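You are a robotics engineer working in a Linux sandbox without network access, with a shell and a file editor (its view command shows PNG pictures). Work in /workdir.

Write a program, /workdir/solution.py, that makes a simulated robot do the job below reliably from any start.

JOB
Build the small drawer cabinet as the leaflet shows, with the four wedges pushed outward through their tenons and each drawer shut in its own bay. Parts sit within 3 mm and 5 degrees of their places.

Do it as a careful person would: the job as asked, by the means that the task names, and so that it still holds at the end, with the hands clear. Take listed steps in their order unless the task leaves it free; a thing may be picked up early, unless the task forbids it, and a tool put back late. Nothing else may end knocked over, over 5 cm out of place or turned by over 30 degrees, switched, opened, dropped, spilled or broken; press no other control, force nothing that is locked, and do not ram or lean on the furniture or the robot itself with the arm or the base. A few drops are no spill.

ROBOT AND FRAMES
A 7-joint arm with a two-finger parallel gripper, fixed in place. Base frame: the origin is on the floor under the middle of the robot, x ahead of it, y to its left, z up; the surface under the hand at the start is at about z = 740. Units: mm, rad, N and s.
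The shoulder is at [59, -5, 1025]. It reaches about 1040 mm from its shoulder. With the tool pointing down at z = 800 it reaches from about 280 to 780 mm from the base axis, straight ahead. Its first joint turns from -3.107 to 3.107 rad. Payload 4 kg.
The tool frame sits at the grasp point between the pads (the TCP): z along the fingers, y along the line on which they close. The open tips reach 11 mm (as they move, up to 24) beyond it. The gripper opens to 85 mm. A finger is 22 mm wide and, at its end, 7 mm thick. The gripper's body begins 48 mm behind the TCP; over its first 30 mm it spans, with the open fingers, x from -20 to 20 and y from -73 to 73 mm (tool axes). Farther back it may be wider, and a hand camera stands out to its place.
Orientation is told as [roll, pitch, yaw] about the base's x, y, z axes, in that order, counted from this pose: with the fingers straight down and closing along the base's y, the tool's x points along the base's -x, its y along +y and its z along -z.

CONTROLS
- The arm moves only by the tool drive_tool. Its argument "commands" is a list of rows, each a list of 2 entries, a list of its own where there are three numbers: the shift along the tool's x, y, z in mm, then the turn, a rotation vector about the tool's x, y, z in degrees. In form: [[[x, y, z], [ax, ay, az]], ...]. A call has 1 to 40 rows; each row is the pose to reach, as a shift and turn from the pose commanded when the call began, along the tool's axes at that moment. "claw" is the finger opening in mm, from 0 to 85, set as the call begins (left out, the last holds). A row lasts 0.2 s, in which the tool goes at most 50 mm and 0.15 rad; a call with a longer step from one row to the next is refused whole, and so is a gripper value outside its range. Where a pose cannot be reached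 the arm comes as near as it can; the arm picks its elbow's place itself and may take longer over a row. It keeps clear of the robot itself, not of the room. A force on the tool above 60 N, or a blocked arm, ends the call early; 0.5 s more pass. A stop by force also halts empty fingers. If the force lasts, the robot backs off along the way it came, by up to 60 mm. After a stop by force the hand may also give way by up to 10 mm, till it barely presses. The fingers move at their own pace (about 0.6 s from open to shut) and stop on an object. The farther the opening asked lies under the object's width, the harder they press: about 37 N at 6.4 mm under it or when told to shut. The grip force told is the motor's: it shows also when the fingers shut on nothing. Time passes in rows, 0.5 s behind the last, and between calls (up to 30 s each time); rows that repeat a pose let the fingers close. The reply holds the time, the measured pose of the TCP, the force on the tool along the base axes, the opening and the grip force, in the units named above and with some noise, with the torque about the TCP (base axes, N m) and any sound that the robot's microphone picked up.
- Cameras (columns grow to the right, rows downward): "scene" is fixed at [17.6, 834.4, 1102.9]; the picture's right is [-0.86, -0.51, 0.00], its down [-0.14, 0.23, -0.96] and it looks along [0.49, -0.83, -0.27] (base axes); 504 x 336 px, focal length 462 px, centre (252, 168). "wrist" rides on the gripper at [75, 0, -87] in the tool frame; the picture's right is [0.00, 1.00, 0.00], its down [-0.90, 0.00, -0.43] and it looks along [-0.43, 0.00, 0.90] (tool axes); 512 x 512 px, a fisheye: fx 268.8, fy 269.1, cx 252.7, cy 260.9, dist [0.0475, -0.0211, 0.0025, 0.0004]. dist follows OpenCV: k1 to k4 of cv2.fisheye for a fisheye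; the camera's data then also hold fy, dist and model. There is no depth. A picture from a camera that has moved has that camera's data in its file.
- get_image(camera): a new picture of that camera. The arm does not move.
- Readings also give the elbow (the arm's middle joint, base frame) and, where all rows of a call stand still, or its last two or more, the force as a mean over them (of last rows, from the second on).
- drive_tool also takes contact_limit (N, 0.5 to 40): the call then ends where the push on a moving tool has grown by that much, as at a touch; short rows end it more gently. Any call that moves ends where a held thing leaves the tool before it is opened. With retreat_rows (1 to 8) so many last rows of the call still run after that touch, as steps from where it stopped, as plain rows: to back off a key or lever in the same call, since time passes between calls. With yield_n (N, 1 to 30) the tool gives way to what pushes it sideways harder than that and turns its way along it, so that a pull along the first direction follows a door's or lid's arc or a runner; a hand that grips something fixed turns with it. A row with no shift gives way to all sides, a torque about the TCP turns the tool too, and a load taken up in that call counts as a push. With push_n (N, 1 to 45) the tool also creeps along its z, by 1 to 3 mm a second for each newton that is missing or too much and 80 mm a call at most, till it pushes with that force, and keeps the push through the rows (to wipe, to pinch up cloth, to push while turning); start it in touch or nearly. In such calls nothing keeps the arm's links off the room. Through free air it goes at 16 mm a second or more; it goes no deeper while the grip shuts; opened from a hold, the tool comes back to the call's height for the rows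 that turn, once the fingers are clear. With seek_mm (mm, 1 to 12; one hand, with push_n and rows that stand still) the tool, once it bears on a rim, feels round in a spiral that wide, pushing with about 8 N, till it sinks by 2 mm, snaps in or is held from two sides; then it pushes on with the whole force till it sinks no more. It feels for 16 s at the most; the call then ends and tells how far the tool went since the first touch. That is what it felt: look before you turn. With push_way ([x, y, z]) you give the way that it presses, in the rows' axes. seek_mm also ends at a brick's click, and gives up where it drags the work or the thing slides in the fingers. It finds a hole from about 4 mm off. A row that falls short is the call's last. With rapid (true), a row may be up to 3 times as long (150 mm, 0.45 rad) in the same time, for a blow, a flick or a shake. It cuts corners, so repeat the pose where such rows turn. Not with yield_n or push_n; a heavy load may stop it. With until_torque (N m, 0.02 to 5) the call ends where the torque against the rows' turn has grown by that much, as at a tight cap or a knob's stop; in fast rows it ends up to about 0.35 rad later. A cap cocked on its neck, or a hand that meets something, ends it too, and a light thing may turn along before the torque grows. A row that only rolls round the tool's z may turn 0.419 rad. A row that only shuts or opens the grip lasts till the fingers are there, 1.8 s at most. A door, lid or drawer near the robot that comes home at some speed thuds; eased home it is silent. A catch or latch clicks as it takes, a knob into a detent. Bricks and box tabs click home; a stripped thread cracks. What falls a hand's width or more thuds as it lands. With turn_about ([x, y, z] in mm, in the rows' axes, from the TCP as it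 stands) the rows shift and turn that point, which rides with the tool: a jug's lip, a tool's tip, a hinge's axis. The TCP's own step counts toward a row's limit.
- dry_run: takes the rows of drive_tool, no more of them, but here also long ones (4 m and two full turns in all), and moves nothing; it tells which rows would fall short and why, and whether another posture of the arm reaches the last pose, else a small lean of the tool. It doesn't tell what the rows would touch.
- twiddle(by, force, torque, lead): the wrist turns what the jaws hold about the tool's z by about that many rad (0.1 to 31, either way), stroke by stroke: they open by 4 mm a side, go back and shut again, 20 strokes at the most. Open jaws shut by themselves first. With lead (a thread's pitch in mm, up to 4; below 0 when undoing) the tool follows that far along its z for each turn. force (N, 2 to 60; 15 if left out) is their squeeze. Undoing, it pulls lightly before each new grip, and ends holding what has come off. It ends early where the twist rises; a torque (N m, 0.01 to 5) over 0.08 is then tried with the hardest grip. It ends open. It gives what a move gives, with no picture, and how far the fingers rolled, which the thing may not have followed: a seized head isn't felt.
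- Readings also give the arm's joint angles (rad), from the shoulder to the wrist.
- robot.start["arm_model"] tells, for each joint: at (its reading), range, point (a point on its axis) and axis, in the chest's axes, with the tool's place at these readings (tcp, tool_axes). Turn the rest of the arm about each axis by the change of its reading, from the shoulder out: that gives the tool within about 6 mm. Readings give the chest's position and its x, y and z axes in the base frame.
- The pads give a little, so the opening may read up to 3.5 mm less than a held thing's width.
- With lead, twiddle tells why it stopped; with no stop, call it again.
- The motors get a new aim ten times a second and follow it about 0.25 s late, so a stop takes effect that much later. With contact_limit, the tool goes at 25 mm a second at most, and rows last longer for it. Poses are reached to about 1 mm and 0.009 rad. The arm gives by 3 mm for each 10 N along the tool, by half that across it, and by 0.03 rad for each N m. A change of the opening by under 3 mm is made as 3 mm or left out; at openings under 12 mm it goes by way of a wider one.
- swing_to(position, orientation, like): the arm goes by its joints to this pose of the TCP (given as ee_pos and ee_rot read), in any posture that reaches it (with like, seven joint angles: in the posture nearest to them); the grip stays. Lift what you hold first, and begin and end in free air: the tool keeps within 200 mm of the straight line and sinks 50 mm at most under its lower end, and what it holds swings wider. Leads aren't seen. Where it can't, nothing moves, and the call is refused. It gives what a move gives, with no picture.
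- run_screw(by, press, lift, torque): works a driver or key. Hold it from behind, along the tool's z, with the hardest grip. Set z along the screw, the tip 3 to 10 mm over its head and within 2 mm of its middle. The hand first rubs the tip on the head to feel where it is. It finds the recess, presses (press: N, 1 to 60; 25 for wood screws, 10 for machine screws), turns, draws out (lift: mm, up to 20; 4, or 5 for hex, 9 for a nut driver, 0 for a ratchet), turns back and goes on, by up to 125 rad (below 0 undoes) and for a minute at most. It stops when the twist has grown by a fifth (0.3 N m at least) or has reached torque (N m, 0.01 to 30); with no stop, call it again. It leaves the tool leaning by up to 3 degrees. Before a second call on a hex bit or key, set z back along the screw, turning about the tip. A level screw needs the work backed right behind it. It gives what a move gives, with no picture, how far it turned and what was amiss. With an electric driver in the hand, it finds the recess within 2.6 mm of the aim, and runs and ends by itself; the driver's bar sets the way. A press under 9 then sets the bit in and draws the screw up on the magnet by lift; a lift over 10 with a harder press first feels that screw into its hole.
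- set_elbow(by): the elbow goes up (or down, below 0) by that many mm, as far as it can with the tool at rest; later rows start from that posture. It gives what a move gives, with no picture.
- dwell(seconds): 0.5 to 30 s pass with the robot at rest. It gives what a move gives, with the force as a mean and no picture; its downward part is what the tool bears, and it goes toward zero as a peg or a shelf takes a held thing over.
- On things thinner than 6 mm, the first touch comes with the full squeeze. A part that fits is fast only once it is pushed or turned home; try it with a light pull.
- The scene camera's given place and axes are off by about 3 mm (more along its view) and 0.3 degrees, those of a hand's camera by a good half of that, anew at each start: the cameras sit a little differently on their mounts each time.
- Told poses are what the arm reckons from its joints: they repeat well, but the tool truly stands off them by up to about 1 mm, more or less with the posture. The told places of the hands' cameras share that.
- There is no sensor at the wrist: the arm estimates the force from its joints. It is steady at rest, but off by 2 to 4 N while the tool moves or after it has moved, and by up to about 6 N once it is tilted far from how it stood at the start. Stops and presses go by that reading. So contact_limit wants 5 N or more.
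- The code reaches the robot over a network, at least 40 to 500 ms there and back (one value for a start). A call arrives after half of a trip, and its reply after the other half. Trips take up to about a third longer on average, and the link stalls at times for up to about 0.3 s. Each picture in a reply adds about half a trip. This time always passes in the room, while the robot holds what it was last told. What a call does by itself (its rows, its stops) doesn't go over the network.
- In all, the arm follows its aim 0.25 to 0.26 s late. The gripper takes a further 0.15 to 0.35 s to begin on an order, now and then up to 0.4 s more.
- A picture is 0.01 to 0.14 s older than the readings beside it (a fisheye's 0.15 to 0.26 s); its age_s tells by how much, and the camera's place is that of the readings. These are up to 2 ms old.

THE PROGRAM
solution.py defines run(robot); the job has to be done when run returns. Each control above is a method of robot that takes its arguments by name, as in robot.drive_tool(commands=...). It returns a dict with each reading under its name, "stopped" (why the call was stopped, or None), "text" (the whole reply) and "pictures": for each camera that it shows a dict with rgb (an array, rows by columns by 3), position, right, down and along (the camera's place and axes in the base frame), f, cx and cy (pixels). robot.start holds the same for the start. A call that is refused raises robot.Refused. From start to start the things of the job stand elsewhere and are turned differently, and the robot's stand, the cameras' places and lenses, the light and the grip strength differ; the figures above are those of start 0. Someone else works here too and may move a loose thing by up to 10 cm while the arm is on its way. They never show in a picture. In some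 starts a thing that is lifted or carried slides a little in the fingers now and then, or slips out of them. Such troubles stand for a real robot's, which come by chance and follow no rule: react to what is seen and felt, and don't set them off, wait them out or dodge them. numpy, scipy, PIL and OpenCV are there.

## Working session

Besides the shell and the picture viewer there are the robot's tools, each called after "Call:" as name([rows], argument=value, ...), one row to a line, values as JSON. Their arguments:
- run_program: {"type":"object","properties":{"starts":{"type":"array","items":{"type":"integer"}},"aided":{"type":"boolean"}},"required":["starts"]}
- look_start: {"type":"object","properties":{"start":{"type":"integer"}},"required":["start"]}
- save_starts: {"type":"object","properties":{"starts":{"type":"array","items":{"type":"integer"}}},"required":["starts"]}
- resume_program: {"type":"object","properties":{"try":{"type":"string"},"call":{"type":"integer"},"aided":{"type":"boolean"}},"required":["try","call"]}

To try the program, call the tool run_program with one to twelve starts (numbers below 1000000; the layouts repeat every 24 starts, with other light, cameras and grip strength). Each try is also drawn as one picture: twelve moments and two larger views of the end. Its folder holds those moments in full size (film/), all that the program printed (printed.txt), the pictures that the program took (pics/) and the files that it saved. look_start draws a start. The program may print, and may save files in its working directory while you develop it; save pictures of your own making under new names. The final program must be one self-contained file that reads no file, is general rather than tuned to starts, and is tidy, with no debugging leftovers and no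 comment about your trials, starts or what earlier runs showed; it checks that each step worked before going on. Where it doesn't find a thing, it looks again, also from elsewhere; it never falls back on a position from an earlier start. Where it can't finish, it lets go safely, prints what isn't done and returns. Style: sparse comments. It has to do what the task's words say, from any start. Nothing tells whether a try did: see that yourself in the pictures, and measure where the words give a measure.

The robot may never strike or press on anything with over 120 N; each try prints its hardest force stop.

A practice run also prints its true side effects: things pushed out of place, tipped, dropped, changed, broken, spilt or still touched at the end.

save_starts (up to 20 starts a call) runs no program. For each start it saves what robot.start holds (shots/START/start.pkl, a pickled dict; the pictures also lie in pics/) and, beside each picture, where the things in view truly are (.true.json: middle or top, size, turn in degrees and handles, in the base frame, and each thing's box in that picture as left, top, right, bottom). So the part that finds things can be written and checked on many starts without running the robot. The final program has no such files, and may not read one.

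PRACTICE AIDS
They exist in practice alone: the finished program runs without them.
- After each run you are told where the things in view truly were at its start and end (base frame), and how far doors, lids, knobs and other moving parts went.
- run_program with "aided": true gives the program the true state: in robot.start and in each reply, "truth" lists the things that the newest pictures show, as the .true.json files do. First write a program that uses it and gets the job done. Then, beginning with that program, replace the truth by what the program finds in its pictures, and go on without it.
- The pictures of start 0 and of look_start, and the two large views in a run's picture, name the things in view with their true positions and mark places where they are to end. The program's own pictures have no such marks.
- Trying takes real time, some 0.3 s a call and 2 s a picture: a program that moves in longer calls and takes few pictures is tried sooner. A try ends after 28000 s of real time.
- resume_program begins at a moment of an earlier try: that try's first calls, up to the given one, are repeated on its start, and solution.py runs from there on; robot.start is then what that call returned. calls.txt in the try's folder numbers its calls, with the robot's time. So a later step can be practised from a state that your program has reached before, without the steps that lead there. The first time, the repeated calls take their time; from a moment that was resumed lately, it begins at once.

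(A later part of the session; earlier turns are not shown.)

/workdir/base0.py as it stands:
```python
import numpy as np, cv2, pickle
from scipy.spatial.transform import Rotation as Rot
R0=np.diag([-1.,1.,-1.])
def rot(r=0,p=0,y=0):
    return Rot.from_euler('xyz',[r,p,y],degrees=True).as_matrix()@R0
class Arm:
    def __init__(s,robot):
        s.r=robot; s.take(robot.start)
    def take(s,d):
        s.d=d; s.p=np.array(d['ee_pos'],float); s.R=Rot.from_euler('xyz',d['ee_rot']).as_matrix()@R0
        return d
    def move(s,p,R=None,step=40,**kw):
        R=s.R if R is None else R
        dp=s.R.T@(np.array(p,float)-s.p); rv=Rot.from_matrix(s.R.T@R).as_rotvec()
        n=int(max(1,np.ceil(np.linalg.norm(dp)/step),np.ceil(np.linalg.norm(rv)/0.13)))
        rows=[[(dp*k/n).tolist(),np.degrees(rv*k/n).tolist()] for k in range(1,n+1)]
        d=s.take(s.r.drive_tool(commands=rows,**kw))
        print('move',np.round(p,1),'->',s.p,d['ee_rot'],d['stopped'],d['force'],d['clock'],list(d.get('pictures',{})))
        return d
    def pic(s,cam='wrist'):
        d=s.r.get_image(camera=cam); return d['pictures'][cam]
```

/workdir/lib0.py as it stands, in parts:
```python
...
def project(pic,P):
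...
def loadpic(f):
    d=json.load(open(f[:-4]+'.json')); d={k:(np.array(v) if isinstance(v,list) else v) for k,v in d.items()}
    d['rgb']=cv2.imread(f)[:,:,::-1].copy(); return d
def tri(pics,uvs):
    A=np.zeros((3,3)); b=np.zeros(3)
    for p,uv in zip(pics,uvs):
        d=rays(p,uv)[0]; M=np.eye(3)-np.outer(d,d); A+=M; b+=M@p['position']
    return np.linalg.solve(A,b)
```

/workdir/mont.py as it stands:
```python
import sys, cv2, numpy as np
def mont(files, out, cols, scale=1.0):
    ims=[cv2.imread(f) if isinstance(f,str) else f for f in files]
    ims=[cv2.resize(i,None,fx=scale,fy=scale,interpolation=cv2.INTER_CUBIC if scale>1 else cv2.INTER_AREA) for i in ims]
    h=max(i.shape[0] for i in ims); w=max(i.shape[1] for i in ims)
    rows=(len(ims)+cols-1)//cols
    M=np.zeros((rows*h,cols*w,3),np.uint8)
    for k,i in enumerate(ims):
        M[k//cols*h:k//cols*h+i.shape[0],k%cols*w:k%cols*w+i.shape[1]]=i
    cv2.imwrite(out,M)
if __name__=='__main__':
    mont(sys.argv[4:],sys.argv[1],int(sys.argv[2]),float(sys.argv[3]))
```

View /workdir/tmp/a.png

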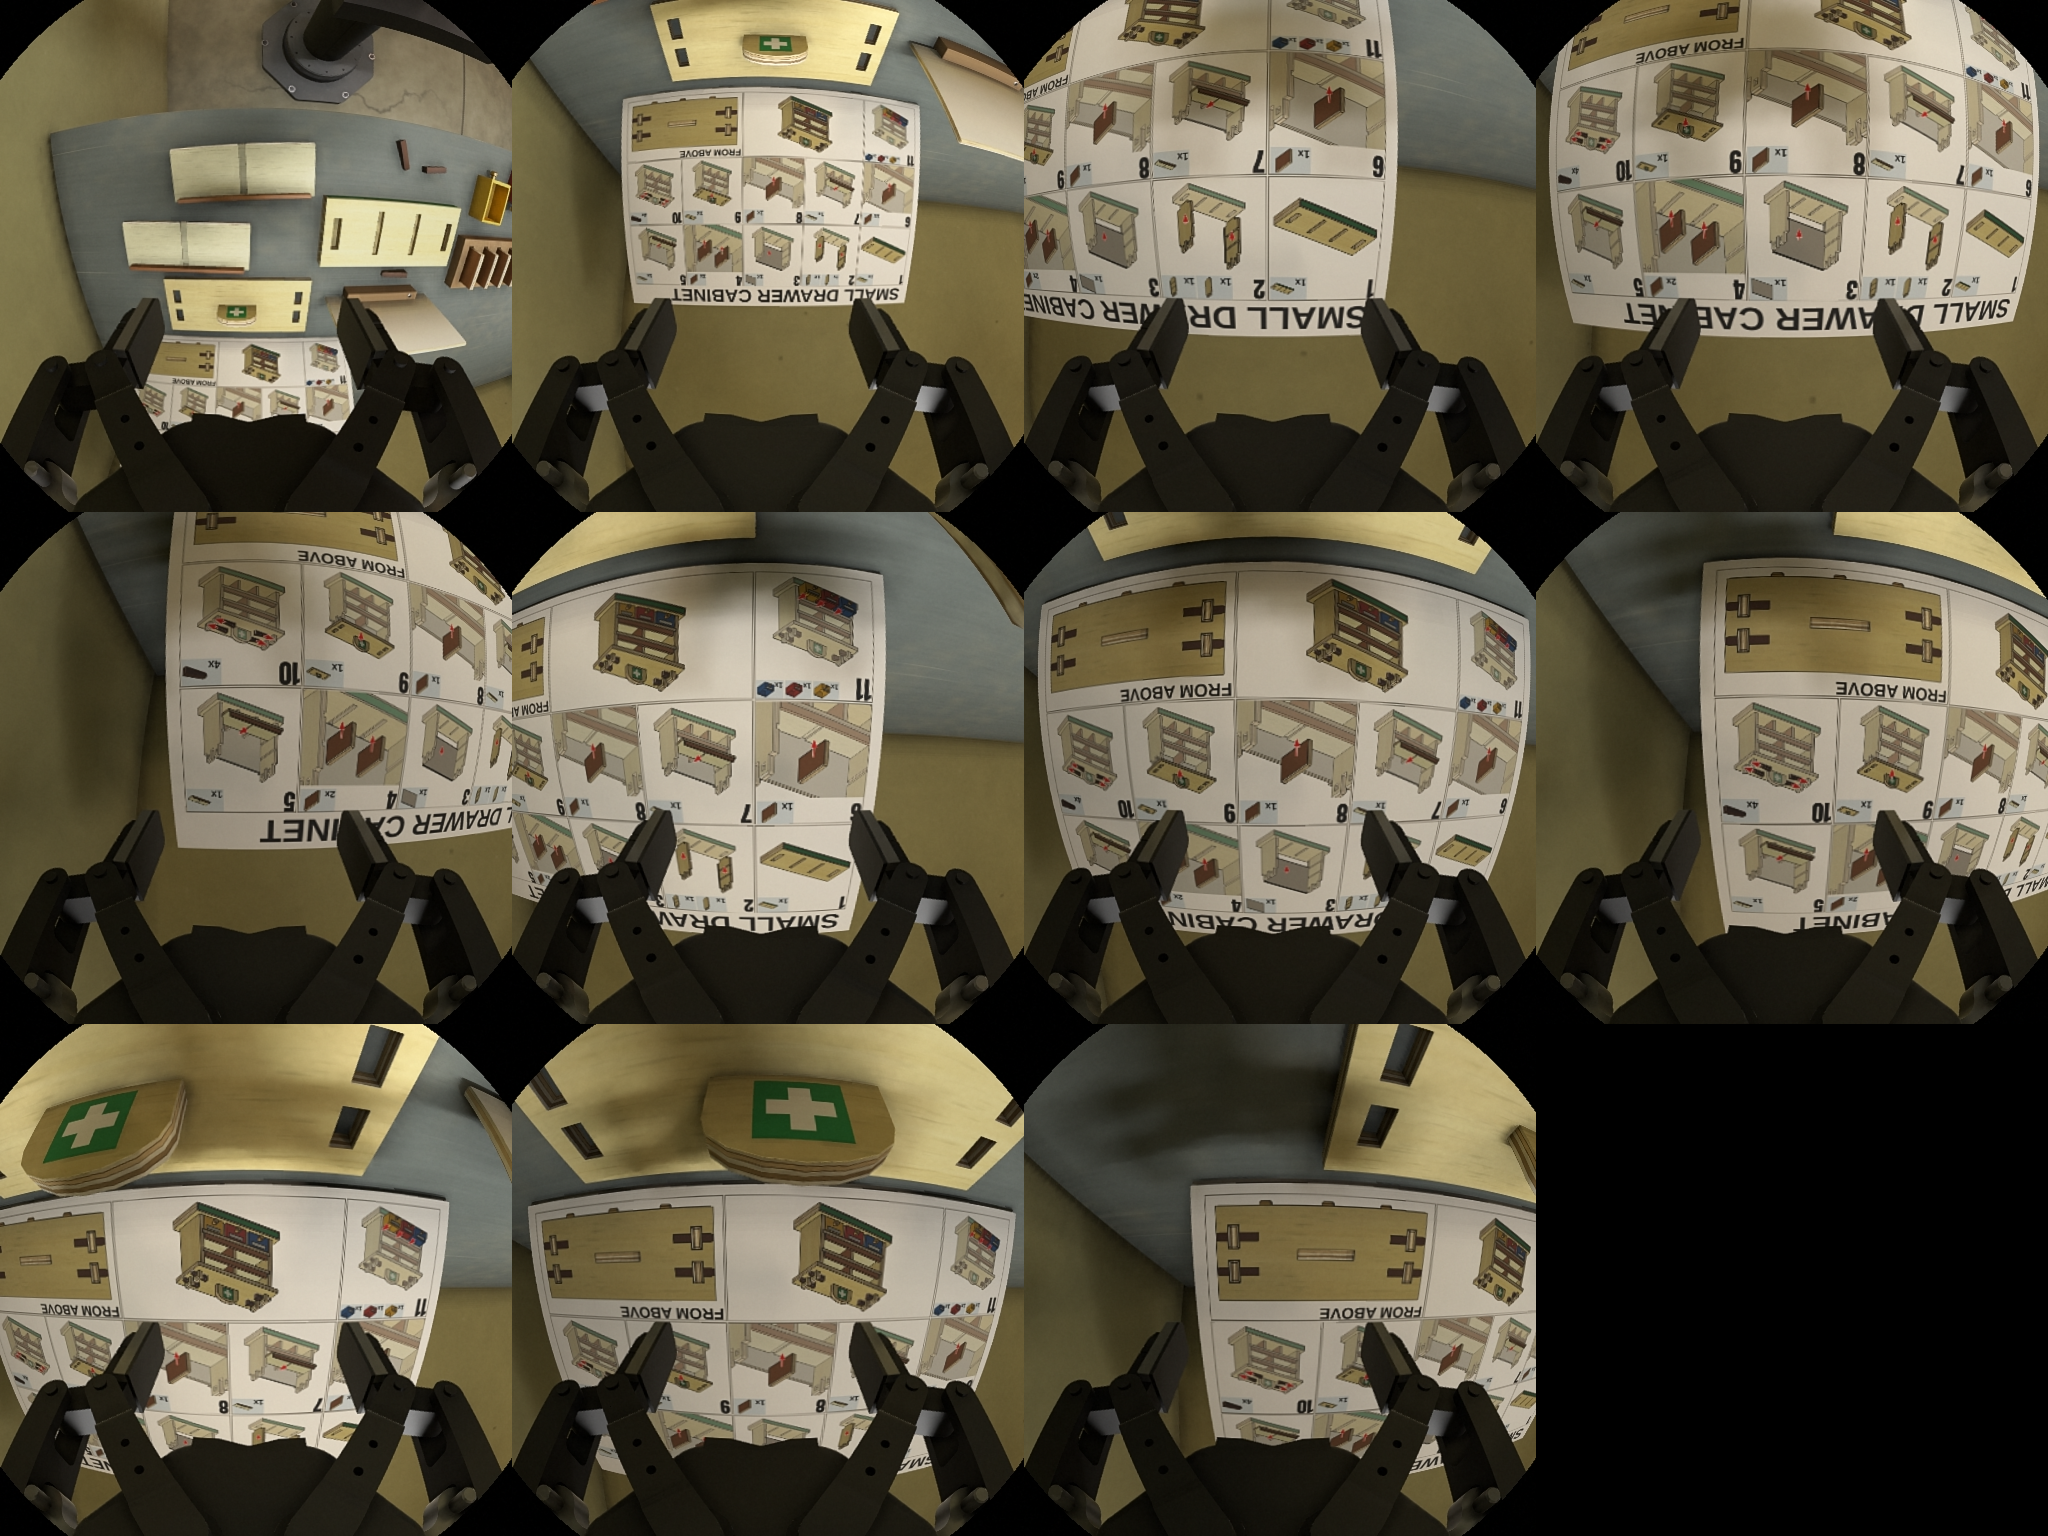

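```bash
cd /workdir; cat > leaf.py <<'E'
from lib0 import *
import glob
fs=sorted(glob.glob('runs/004_start0/pics/*wrist.png')); P=[loadpic(f) for f in fs]
# corners
tl=tri([P[1],P[2],P[3]],[[905-512,302],[1378-1024,333],[2014-1536,320]])
tr=tri([P[1],P[3],P[4]],[[634-512,302],[1573-1536,322],[178,847-512]])
br=tri([P[1],P[7],P[10]],[[624-512,92],[1704-1536,562-512],[1191-1024,1185-1024]])
bl=tri([P[1],P[5],P[8]],[[916-512,97],[883-512,574-512],[449,1199-1024]])
print(tl,tr,br,bl)
u=np.array([0,-1,0.]); v=((bl+br)-(tl+tr))/2; v[1]=0; H=np.linalg.norm(v); v/=H; W=tl[1]-tr[1]
o=(tl+tr)/2; o[1]=tl[1]
S=4
U,V=np.meshgrid(np.arange(0,W*S)/S,np.arange(0,H*S)/S)
X=o+U[...,None]*u+V[...,None]*v
best=np.zeros(U.shape); out=np.zeros(U.shape+(3,),np.uint8)
for p in P[1:]:
    uv=project(p,X).astype(np.float32)
    im=cv2.remap(p['rgb'],uv[...,0],uv[...,1],cv2.INTER_LANCZOS4)
    d=np.linalg.norm(X-p['position'],axis=2)
    q=1/d*((uv[...,1]<295)&(np.hypot(uv[...,0]-252,uv[...,1]-260)<245))
    m=q>best; out[m]=im[m]; best[m]=q[m]
out=np.clip(out*1.3,0,255).astype(np.uint8)
cv2.imwrite('tmp/leaf.png',out[:,:,::-1])
E
python3 leaf.py
```

```text
[ 891.61965851  -79.92029479 1003.66822694] [ 888.4049166  -497.67843404 1002.96657278] [ 736.33999627 -494.50780728  742.97718562] [741.04000118 -79.38689436 741.81487728]
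```

View /workdir/tmp/leaf.png

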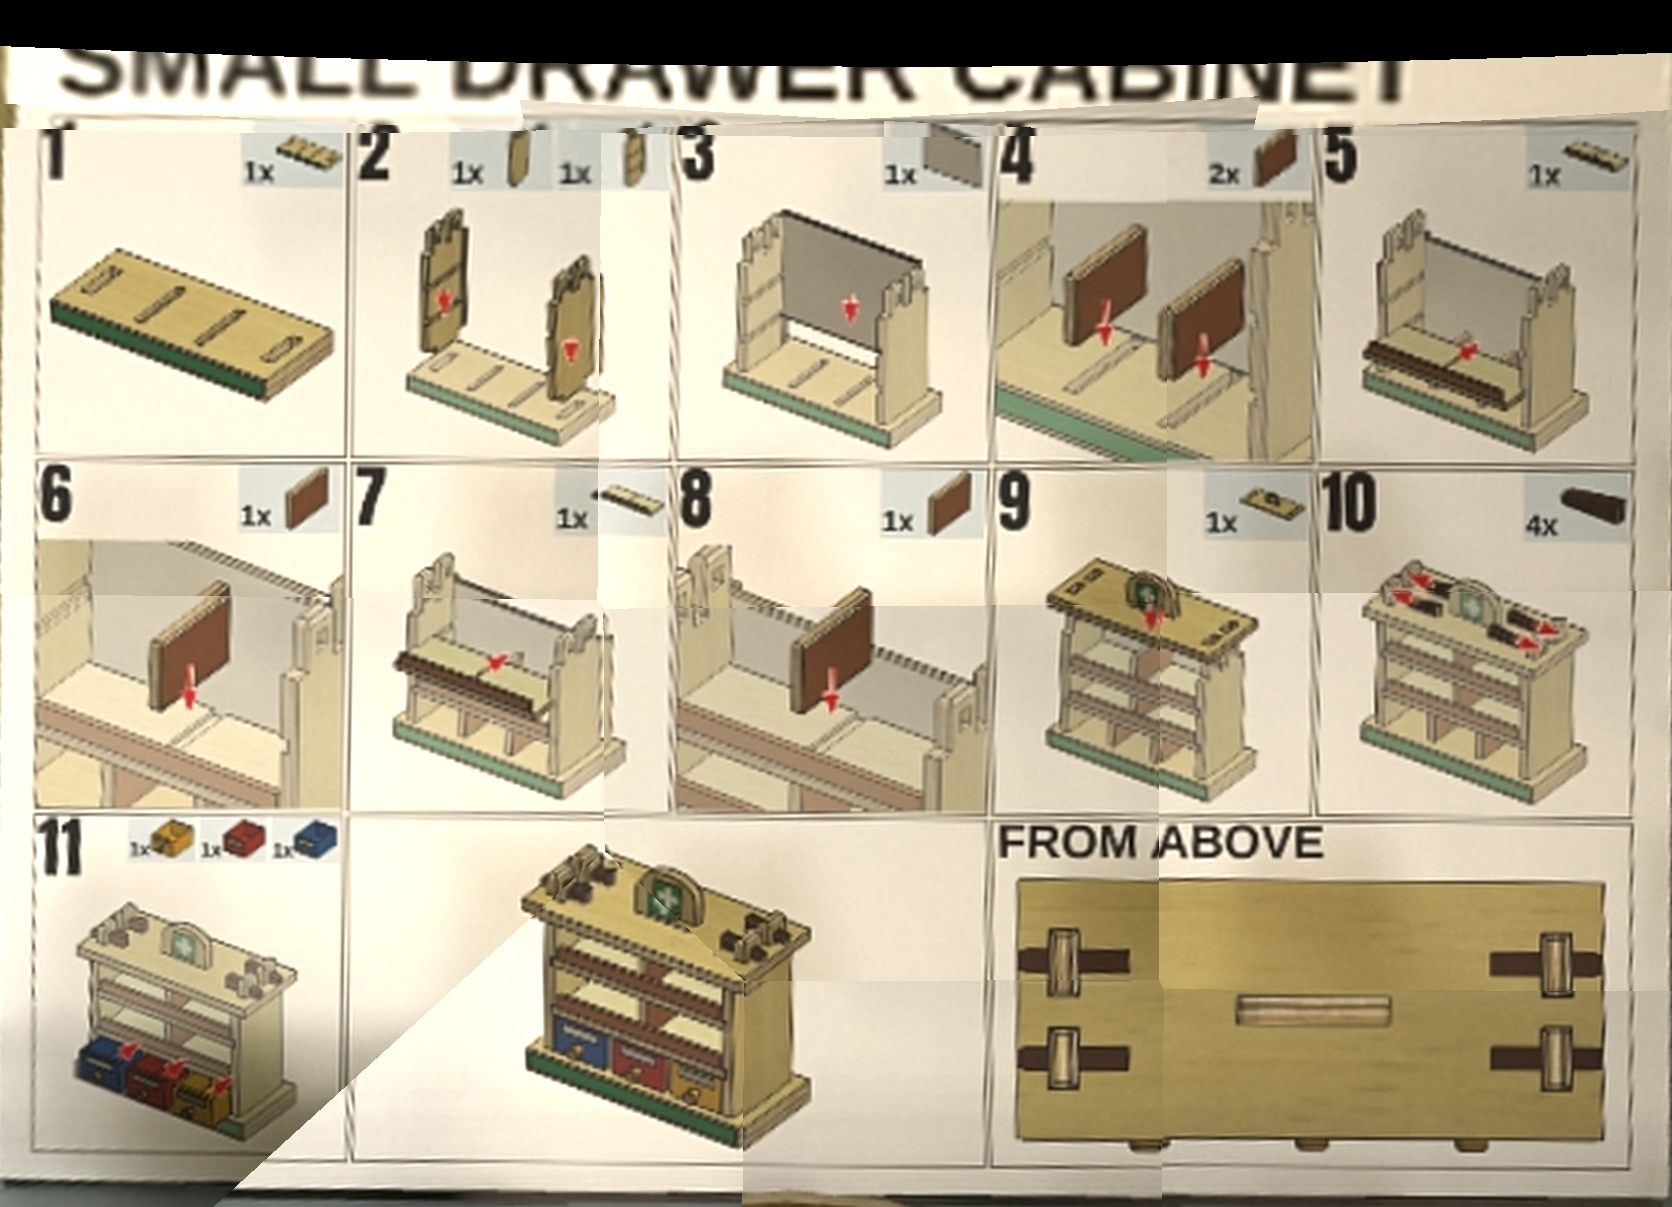

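```bash
cd /workdir; cat base0.py > solution.py; cat >> solution.py <<'E'
def run(robot):
    a=Arm(robot)
    def v(p,R,up=None):
        a.move(p,R); robot.dwell(seconds=0.5); a.pic()
    # top board
    v([670,-288,880],rot(0,15,0))
    v([670,-380,830],rot(0,15,0))
    v([620,-288,820],rot(0,-20,0))
    # shelves
    a.move([560,-369,880],rot(0,15,0))
    v([570,-369,860],rot(0,15,0))
    v([560,-369,810],rot(0,10,0))
    a.move([520,-369,880],rot(0,0,0))
    v([440,-470,790],rot(0,-35,90)if 0 else rot(0,0,0))
    v([433,-410,790],rot(0,-30,90))
    v([548,-490,790],rot(0,-30,90))
    v([440,-160,790],rot(0,-10,90))
    a.move([500,-100,950],rot(0,0,0))
    # plinth
    v([530,-30,900],rot(0,5,0))
    v([530,-130,810],rot(0,5,0))
    v([530,-30,810],rot(0,5,0))
    v([530,70,830],rot(0,5,0))
    v([440,-30,800],rot(0,-35,0))
    v([400,10,790],rot(0,-10,0))
    # rack
    a.move([480,100,900],rot(0,0,0))
    v([560,170,860],rot(0,0,0))
    v([490,200,840],rot(0,-35,0))
    v([470,357,930],rot(0,-45,0))
    v([470,357,1000],rot(0,-45,0))
    v([500,357,1020],rot(0,0,0))
    v([600,357,1000],rot(0,10,0))
    v([574,250,1020],rot(0,-20,90))
    v([574,250,960],rot(0,-50,90))
    v([574,270,900],rot(0,-50,90))
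    a.move([574,200,1050],rot(0,0,90))
    a.move([520,200,1050],rot(0,0,0))
    a.move([520,300,1050],rot(0,0,-80))
    a.move([574,500,1050],rot(0,-20,-90))
    v([574,470,960],rot(0,-50,-90))
    v([640,450,940],rot(0,-40,-120))
    a.move([520,450,1050],rot(0,0,-80))
    a.move([450,300,1050],rot(0,0,0))
    v([420,200,850],rot(0,0,0))
    v([350,130,810],rot(0,-30,0))
    a.move([450,100,1050],rot(0,0,0))
    v([600,-30,960],rot(0,-20,0))
    v([647,-150,960],rot(0,-20,90))
E
```

```text
(no output)
```

Call:
run_program(starts=[0], aided=true)

```text
start 0: the program ran to its end; ended at 135 s after 101 calls; force stops 0; side effects: none; picture: runs/005_start0/film.png
truly, at the start (base frame, mm): cabinet plinth middle [522.0, -30.0, 752.0], turned -90.0 degrees; left cabinet side middle [574.0, 382.0, 850.0], turned -90.0 degrees; right cabinet side middle [574.0, 332.0, 850.0], turned -90.0 degrees; white back panel middle [647.0, -30.0, 822.0], turned -90.0 degrees; brown divider middle [574.0, 280.0, 775.0], turned -90.0 degrees; brown divider middle [574.0, 236.0, 775.0], turned -90.0 degrees; brown divider middle [574.0, 192.0, 775.0], turned -90.0 degrees; brown divider middle [574.0, 148.0, 775.0], turned -90.0 degrees; lipped shelf middle [433.0, -275.0, 751.0], turned 92.0 degrees; lipped shelf middle [548.0, -369.0, 751.0], turned 88.0 degrees; crested top board middle [662.0, -288.0, 769.0], turned -91.0 degrees; dark wedge middle [410.0, 36.0, 748.0], turned 96.0 degrees; dark wedge middle [725.0, 121.0, 748.0], turned -51.0 degrees; dark wedge middle [395.0, -30.0, 748.0], turned 23.0 degrees; dark wedge middle [600.0, -9.0, 748.0], turned -88.0 degrees; blue drawer middle [474.0, 407.0, 760.0], turned 176.0 degrees
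truly, at the end (base frame, mm): cabinet plinth middle [522.0, -30.0, 752.0], turned -90.0 degrees; left cabinet side middle [574.0, 382.0, 850.0], turned -90.0 degrees; right cabinet side middle [574.0, 332.0, 850.0], turned -90.0 degrees; white back panel middle [647.0, -30.0, 822.0], turned -90.0 degrees; brown divider middle [574.0, 280.0, 775.0], turned -90.0 degrees; brown divider middle [574.0, 236.0, 775.0], turned -90.0 degrees; brown divider middle [574.0, 192.0, 775.0], turned -90.0 degrees; brown divider middle [574.0, 148.0, 775.0], turned -90.0 degrees; lipped shelf middle [433.0, -275.0, 751.0], turned 92.0 degrees; lipped shelf middle [548.0, -369.0, 751.0], turned 88.0 degrees; crested top board middle [662.0, -288.0, 769.0], turned -91.0 degrees; dark wedge middle [410.0, 36.0, 748.0], turned 96.0 degrees; dark wedge middle [725.0, 121.0, 748.0], turned -51.0 degrees; dark wedge middle [395.0, -30.0, 748.0], turned 23.0 degrees; dark wedge middle [600.0, -9.0, 748.0], turned -88.0 degrees; blue drawer middle [474.0, 407.0, 760.0], turned 176.0 degrees
None [0.2, -1.2, 1.0] 50.2 []
move [440 -30 800] -> [450.1 -18.6 803.1] [-0.003, -0.527, 0.005] None [-0.4, -0.8, -0.4] 55.2 []
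move [400  10 790] -> [400.5  10.4 790.2] [0.002, -0.177, 0.002] None [0.7, -1.0, 0.9] 58.6 []
move [480 100 900] -> [480.   99.4 899.9] [0.0, -0.005, -0.002] None [-0.8, -1.0, -0.7] 62.0 []
move [560 170 860] -> [560.2 170.  858.7] [-0.004, 0.002, -0.002] None [-0.4, -1.1, 0.1] 63.5 []
move [490 200 840] -> [489.9 200.6 842.2] [0.005, -0.611, 0.0] None [-0.1, -1.8, -0.8] 67.3 []
move [470 357 930] -> [469.8 355.8 929.2] [0.0, -0.78, -0.002] None [0.3, -0.7, -1.7] 71.4 []
move [ 470  357 1000] -> [469.6 357.9 998.9] [0.002, -0.789, -0.002] None [-0.8, -1.4, -0.5] 74.8 []
move [ 500  357 1020] -> [ 500.1  357.  1020.6] [0.003, 0.002, 0.007] None [0.3, -1.5, -0.5] 78.4 []
move [ 600  357 1000] -> [ 588.9  355.9 1002.1] [0.0, 0.155, 0.002] None [0.6, -0.8, 0.4] 81.9 []
move [ 574  250 1020] -> [ 573.   250.  1020.9] [-0.002, -0.349, 1.567] None [0.4, 0.7, -0.1] 87.1 []
move [574 250 960] -> [574.8 249.8 959.7] [-0.008, -0.869, 1.576] None [0.4, 1.4, 0.2] 90.6 []
move [574 270 900] -> [573.  270.2 900. ] [0.011, -0.874, 1.564] None [0.6, 0.5, 1.1] 93.2 []
move [ 574  200 1050] -> [ 573.9  199.7 1050.1] [-0.005, -0.002, 1.565] None [0.9, -1.3, -0.2] 96.8 []
move [ 520  200 1050] -> [ 519.8  200.3 1050.4] [-0.001, 0.0, 0.006] None [1.6, -1.9, 0.2] 100.1 []
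move [ 520  300 1050] -> [ 520.3  300.1 1050.8] [-0.009, 0.002, -1.396] None [-0.3, -1.4, 0.9] 103.8 []
move [ 574  500 1050] -> [ 544.3  391.6 1049.5] [-0.005, -0.16, -1.475] None [1.3, -1.1, 0.2] 105.6 []
move [574 470 960] -> [ 544.6  391.3 1050.3] [-0.005, -0.16, -1.475] None [0.5, -0.8, 0.5] 106.5 []
move [640 450 940] -> [ 544.6  391.3 1050.2] [-0.005, -0.16, -1.475] None [0.5, -0.8, 0.5] 108.9 []
move [ 520  450 1050] -> [ 520.3  450.8 1050. ] [-0.005, -0.002, -1.4] None [0.2, -1.8, 0.1] 111.8 []
move [ 450  300 1050] -> [ 450.   299.5 1048.5] [0.002, -0.005, 0.002] None [0.8, -1.2, -0.3] 114.8 []
move [420 200 850] -> [419.5 199.5 850.9] [-0.004, 0.0, 0.0] None [0.1, 0.1, 1.4] 116.9 []
move [350 130 810] -> [363.9 143.9 818.5] [0.0, -0.412, -0.002] None [0.8, 0.1, 0.2] 121.1 []
move [ 450  100 1050] -> [ 448.5  100.  1050.5] [0.003, -0.003, -0.002] None [0.1, -2.6, 0.3] 126.5 []
move [600 -30 960] -> [600.8 -30.  959.3] [0.002, -0.347, 0.002] None [-0.1, -2.0, 0.3] 128.4 []
move [ 647 -150  960] -> [ 647.5 -148.9  960.6] [-0.003, -0.349, 1.569] None [-0.5, -1.2, 0.8] 133.2 []
```

```bash
cd /workdir; ls runs/005_start0/pics/*wrist.png | xargs -n1 basename | tr '\n' ' '; F=(runs/005_start0/pics/*wrist.png); python3 mont.py tmp/a.png 4 1 ${F[@]:1:12};  python3 mont.py tmp/b.png 4 1 ${F[@]:13:12}; python3 mont.py tmp/c.png 4 1 ${F[@]:25:12}; head -c 1500 runs/005_start0/printed.txt
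```

```text
000_wrist.png 003_wrist.png 007_wrist.png 011_wrist.png 015_wrist.png 019_wrist.png 024_wrist.png 027_wrist.png 031_wrist.png 034_wrist.png 040_wrist.png 043_wrist.png 047_wrist.png 050_wrist.png 054_wrist.png 057_wrist.png 062_wrist.png 066_wrist.png 070_wrist.png 073_wrist.png 077_wrist.png 080_wrist.png 084_wrist.png 087_wrist.png 091_wrist.png 100_wrist.png 103_wrist.png 110_wrist.png 113_wrist.png 118_wrist.png 122_wrist.png move [ 670 -288  880] -> [ 643.4 -283.8  899.9] [0.004, 0.23, 0.002] None [-0.1, -0.2, 0.7] 2.8 []
move [ 670 -380  830] -> [ 643.8 -284.9  899.3] [0.004, 0.229, 0.002] None [1.5, -0.4, 0.9] 5.3 []
move [ 620 -288  820] -> [ 620.7 -288.5  819.4] [-0.004, -0.345, 0.004] None [-0.2, -1.0, 0.8] 10.0 []
move [ 560 -369  880] -> [ 559.2 -368.7  880.1] [-0.002, 0.255, -0.007] None [1.4, 1.5, -0.1] 13.3 []
move [ 570 -369  860] -> [ 570.  -368.9  860.7] [0.002, 0.267, 0.003] None [0.4, -0.2, 0.1] 14.4 []
move [ 560 -369  810] -> [ 559.6 -370.   810.4] [-0.002, 0.169, 0.002] None [1.9, 0.6, 0.3] 17.8 []
move [ 520 -369  880] -> [ 520.1 -368.3  879.8] [0.002, 0.002, -0.004] None [-0.4, -0.2, -0.3] 20.7 []
move [ 440 -470  790] -> [ 441.  -470.5  789.8] [0.0, 0.002, 0.009] None [0.5, -0.8, 1.2] 22.2 []
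move [ 433 -410  790] -> [ 432.9 -409.4  791.4] [-0.004, -0.523, 1.567] None [0.2, 0.1, 0.0] 27.0 []
move [ 548 -490  790] -> [ 434.1 -396.8  791.6] [-0.004, -0.527, 1.565] stopped in row 1: the arm was blocked (forearm on something outside); the commanded pose is now the measured one [0.1, -0.1, 0.2] 30.3 []
move [ 440 -160  790] -> [ 439.3 -159.6  790.6] [0.002, -0.173, 1.571] None [0.1, -0.1, 0.5] 33.9 []
move [ 500 -100  950] -> [ 500.5 -101.2  950.1] [0.0, -0.001, 0.002] None [-0.1, -1.4, 0.6] 38.7 []
move [530 -30 900] -> [530.2 -29.3 899.3] [0.0, 0.087, -0.002] None [0.2, -1.1, -0.5] 40.0 []
move [ 530 -130  810] -> [ 529.7 -130.1  810.5] [0.004, 0.085, 0.0] None [-0.4, -0.5, 0.5]
```

View /workdir/tmp/a.png

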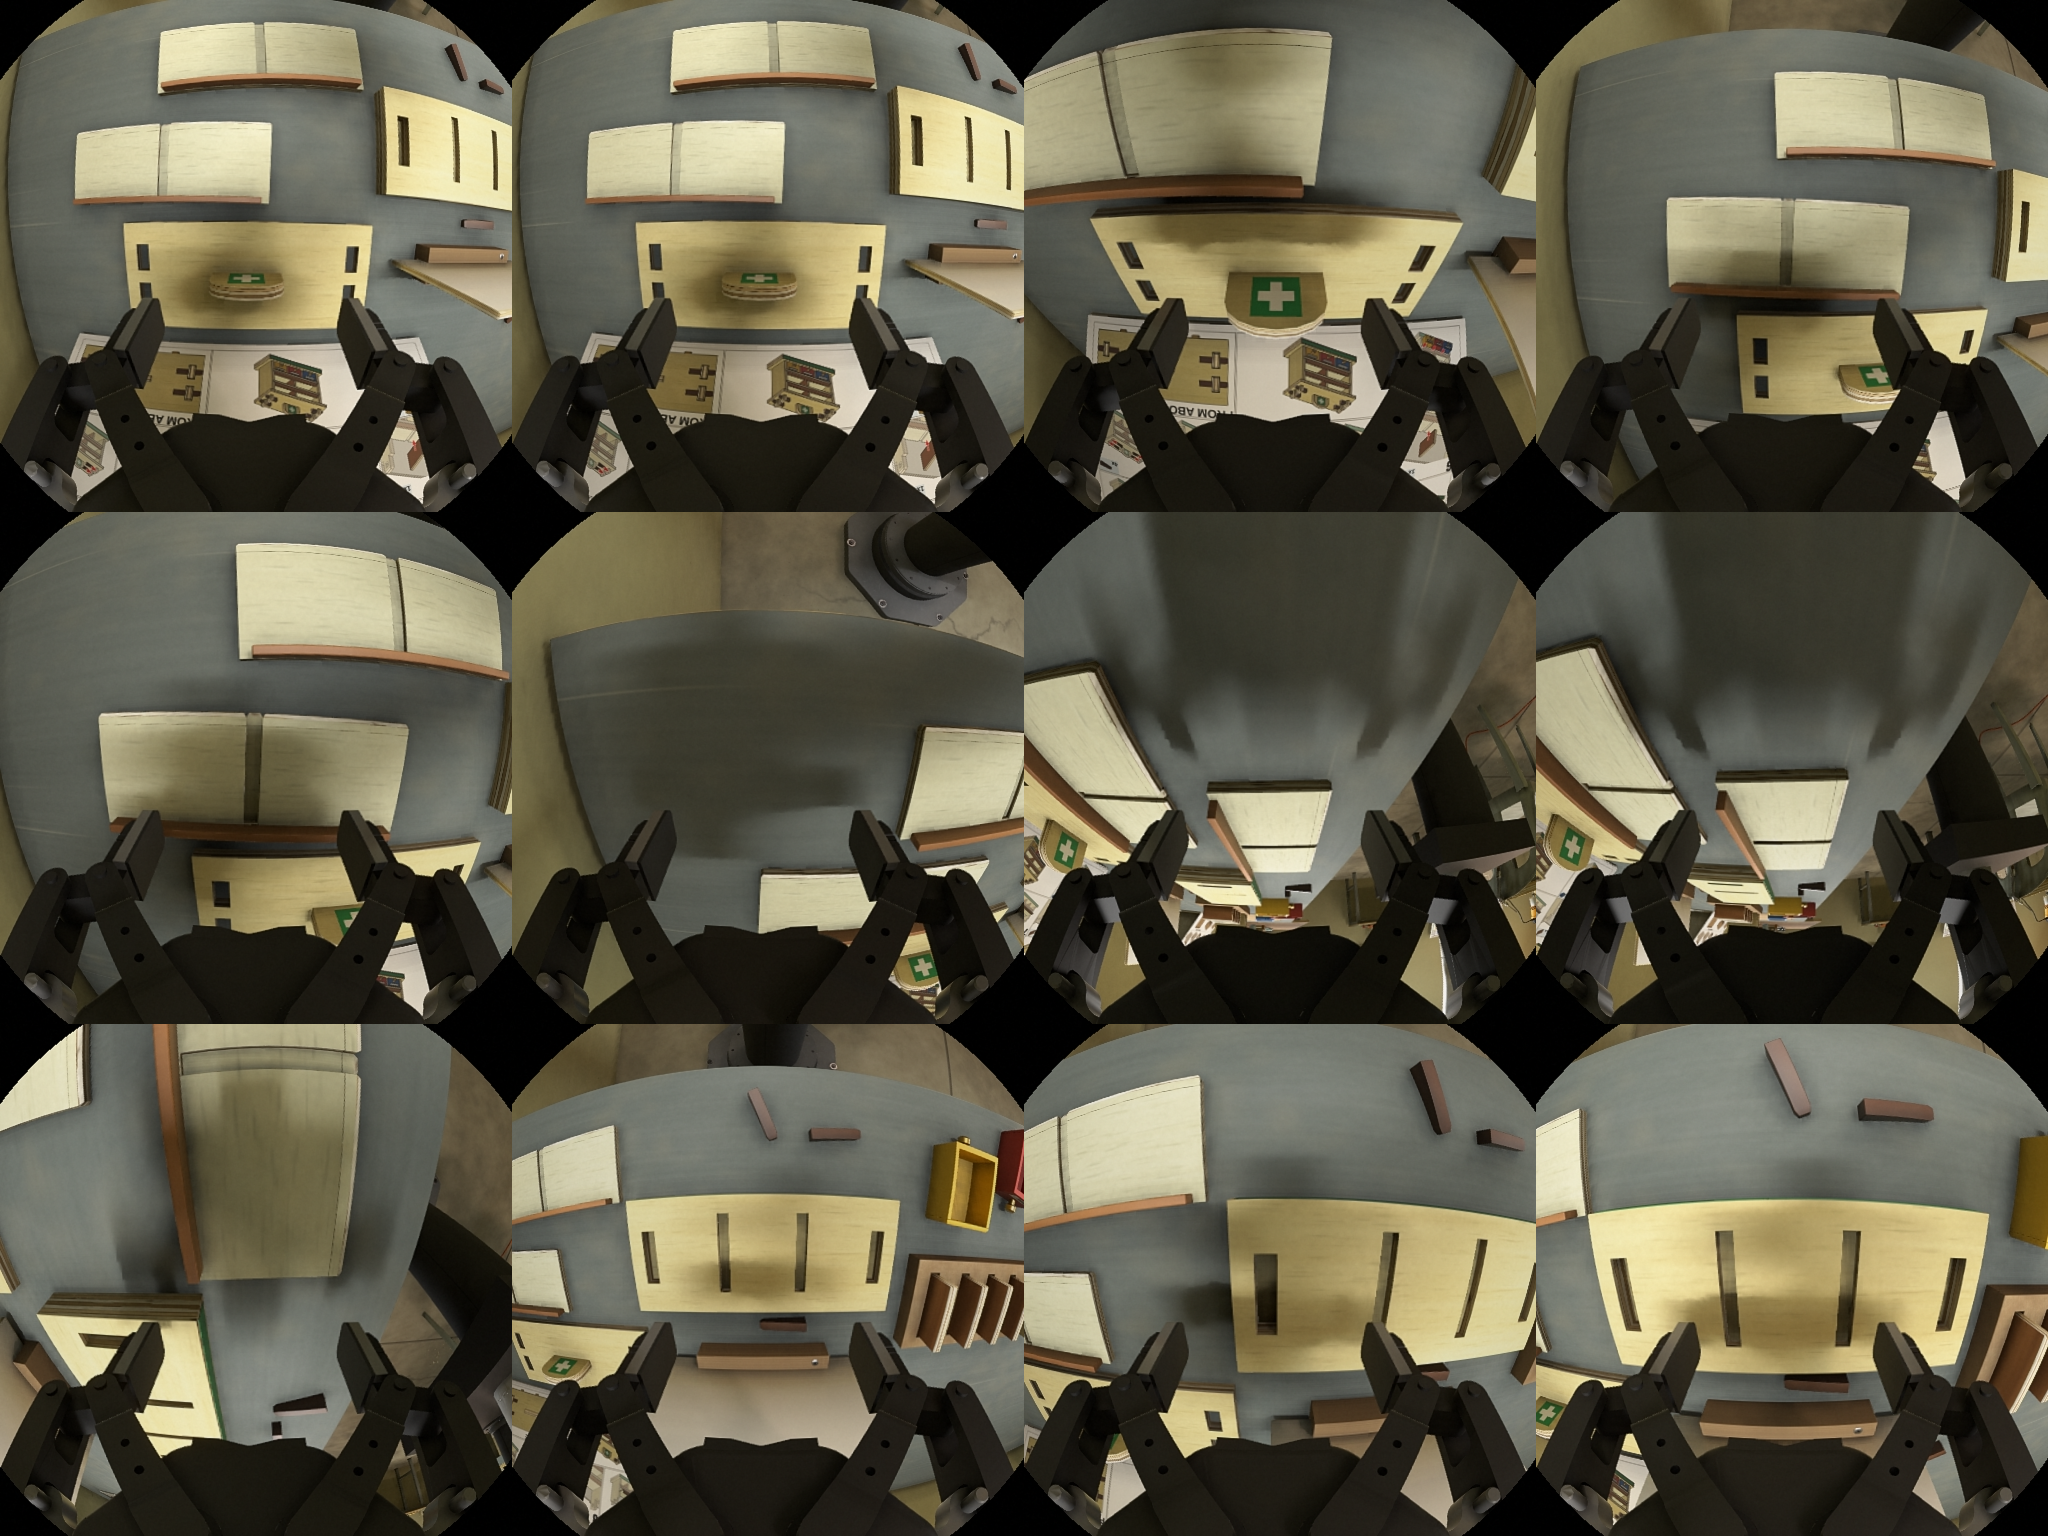

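View /workdir/tmp/b.png

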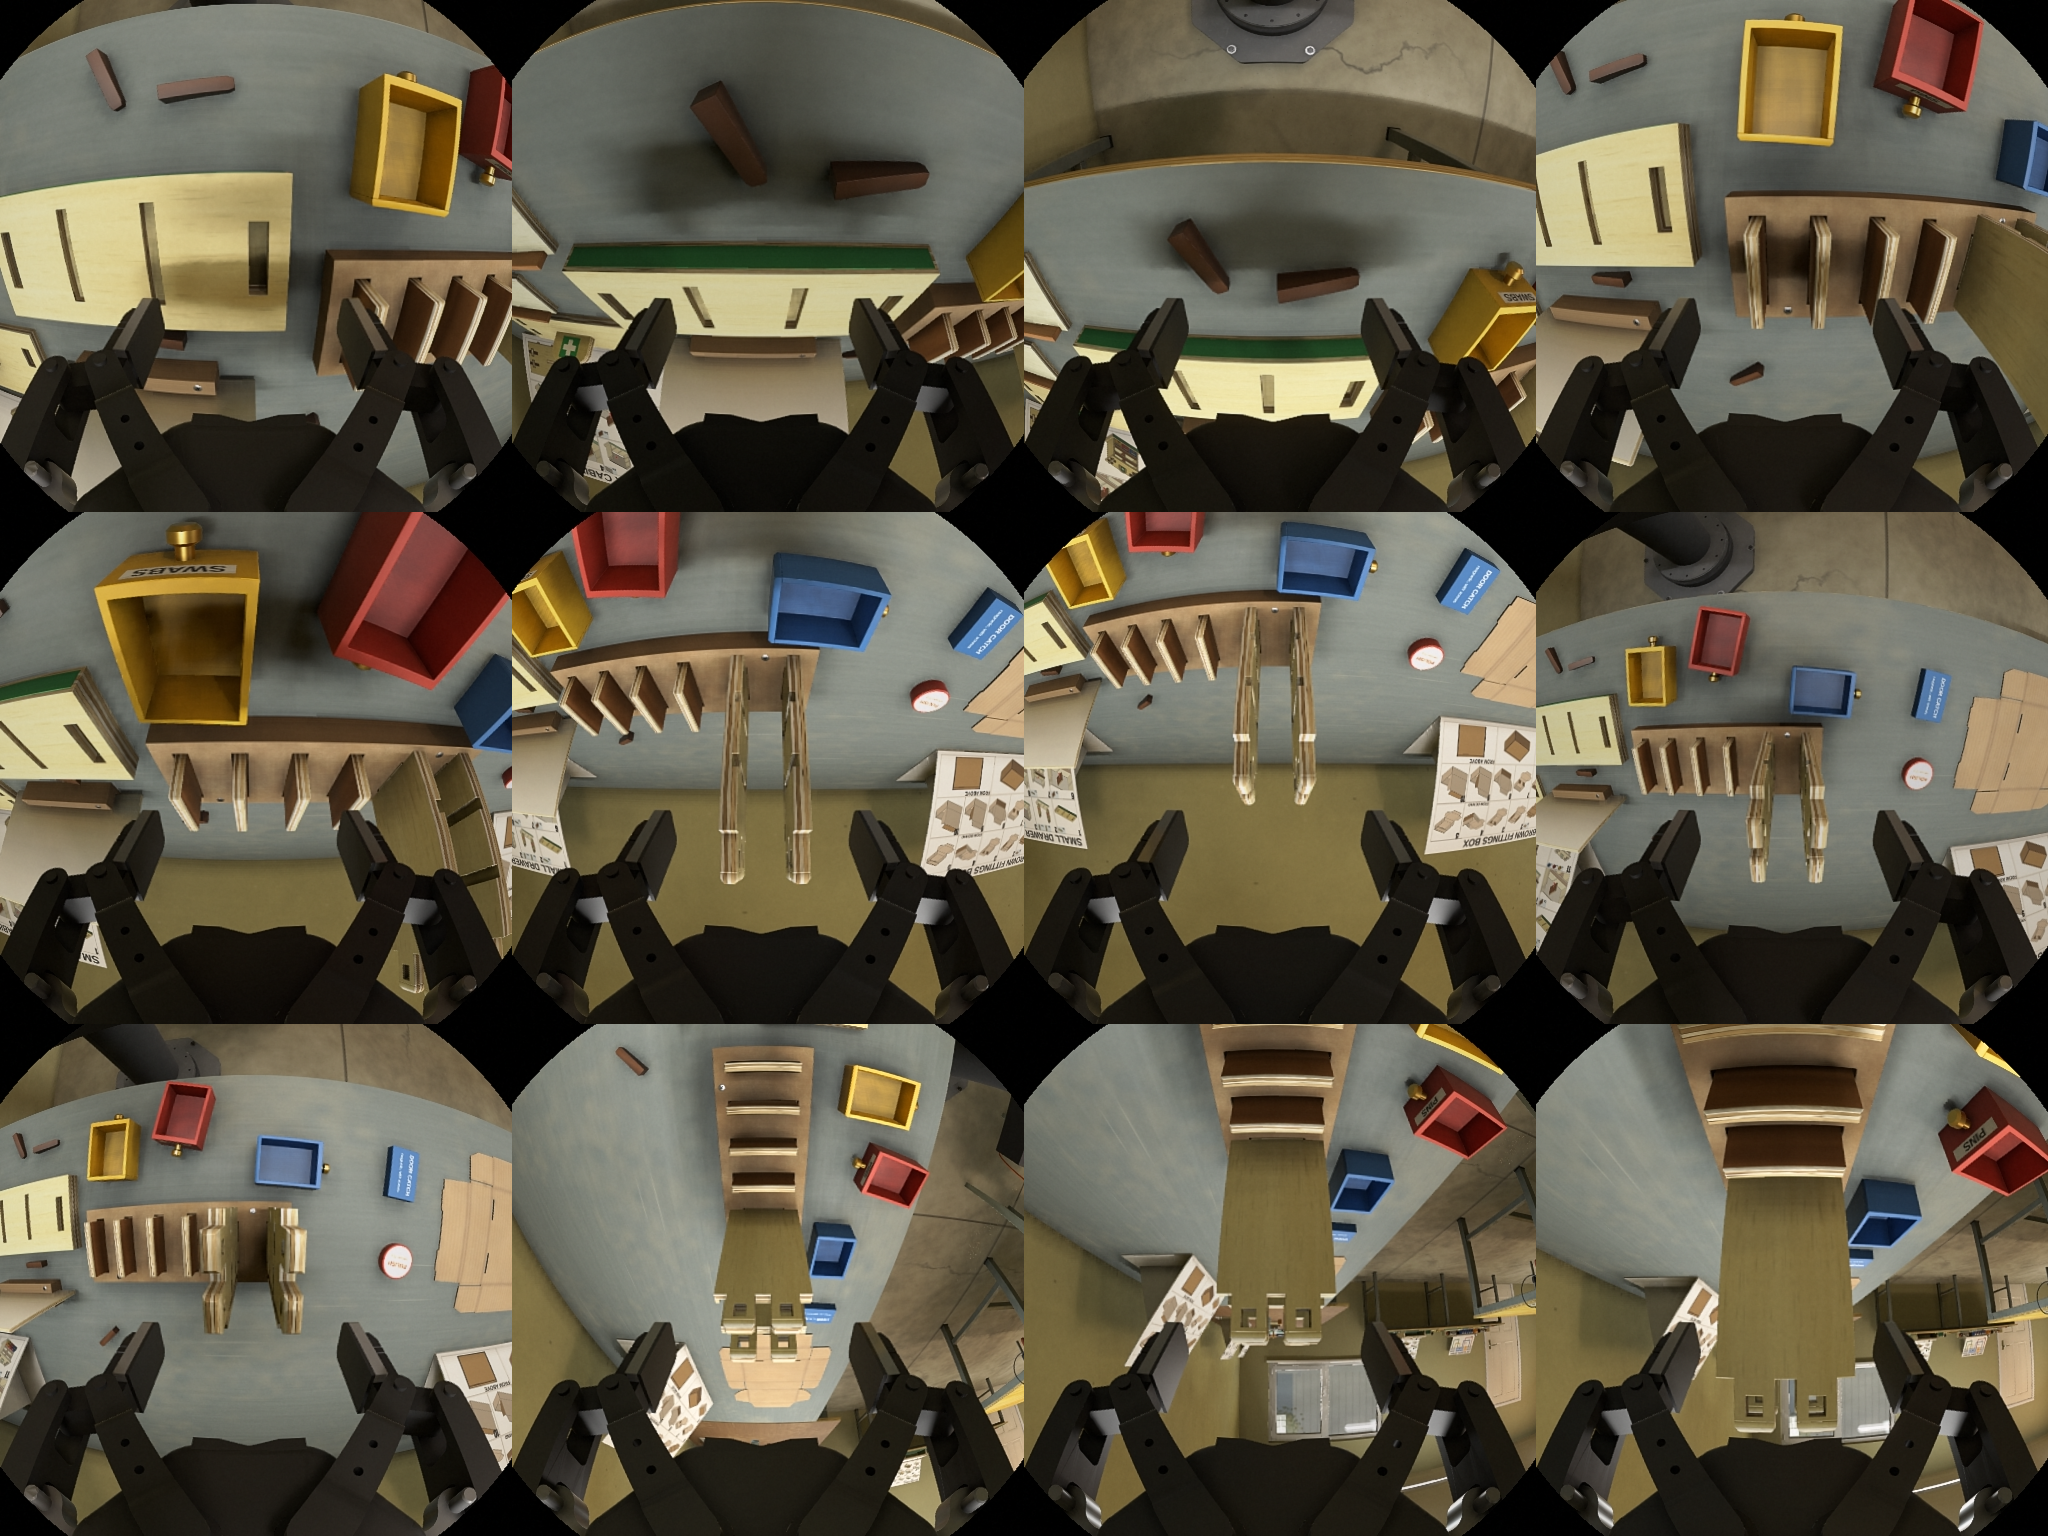

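```bash
cd /workdir; cat >> lib0.py <<'E'
def ortho(p,o,u,v,ur,vr,S=8,tick=10,gain=1.0):
    o,u,v=[np.array(a,float) for a in (o,u,v)]
    U,V=np.meshgrid(np.arange(ur[0]*S,ur[1]*S)/S,np.arange(vr[0]*S,vr[1]*S)/S)
    uv=project(p,o+U[...,None]*u+V[...,None]*v).astype(np.float32)
    im=cv2.remap(p['rgb'][:,:,::-1],uv[...,0],uv[...,1],cv2.INTER_CUBIC)
    im=np.clip(255*(im/255.)**(1/gain),0,255).astype(np.uint8).copy()
    for a in range(int(np.ceil(ur[0]/tick))*tick,int(ur[1]),tick):
        x=int((a-ur[0])*S); cv2.putText(im,str(a),(x-10,12),0,0.4,(255,255,0),1)
        for b in range(int(np.ceil(vr[0]/tick))*tick,int(vr[1]),tick):
            y=int((b-vr[0])*S); cv2.drawMarker(im,(x,y),(255,0,255),0,5,1)
    for b in range(int(np.ceil(vr[0]/tick))*tick,int(vr[1]),tick):
        cv2.putText(im,str(b),(0,int((b-vr[0])*S)+4),0,0.4,(255,255,0),1)
    return im
E
python3 -c "
from lib0 import *
from mont import mont
L=lambda n: loadpic('runs/005_start0/pics/%03d_wrist.png'%n)
a=ortho(L(47),[522,-30,764],[0,1,0],[1,0,0],(-135,135),(-65,65),6)
b=ortho(L(43),[522,-30,764],[0,1,0],[1,0,0],(-135,0),(-65,65),6)
c=ortho(L(50),[522,-30,764],[0,1,0],[1,0,0],(0,135),(-65,65),6)
cv2.imwrite('tmp/a.png',np.vstack([a,np.hstack([b,c])]))
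"; F=(runs/005_start0/pics/*wrist.png); python3 mont.py tmp/c.png 3 1 ${F[@]:25:12}
```

```text
(no output)
```

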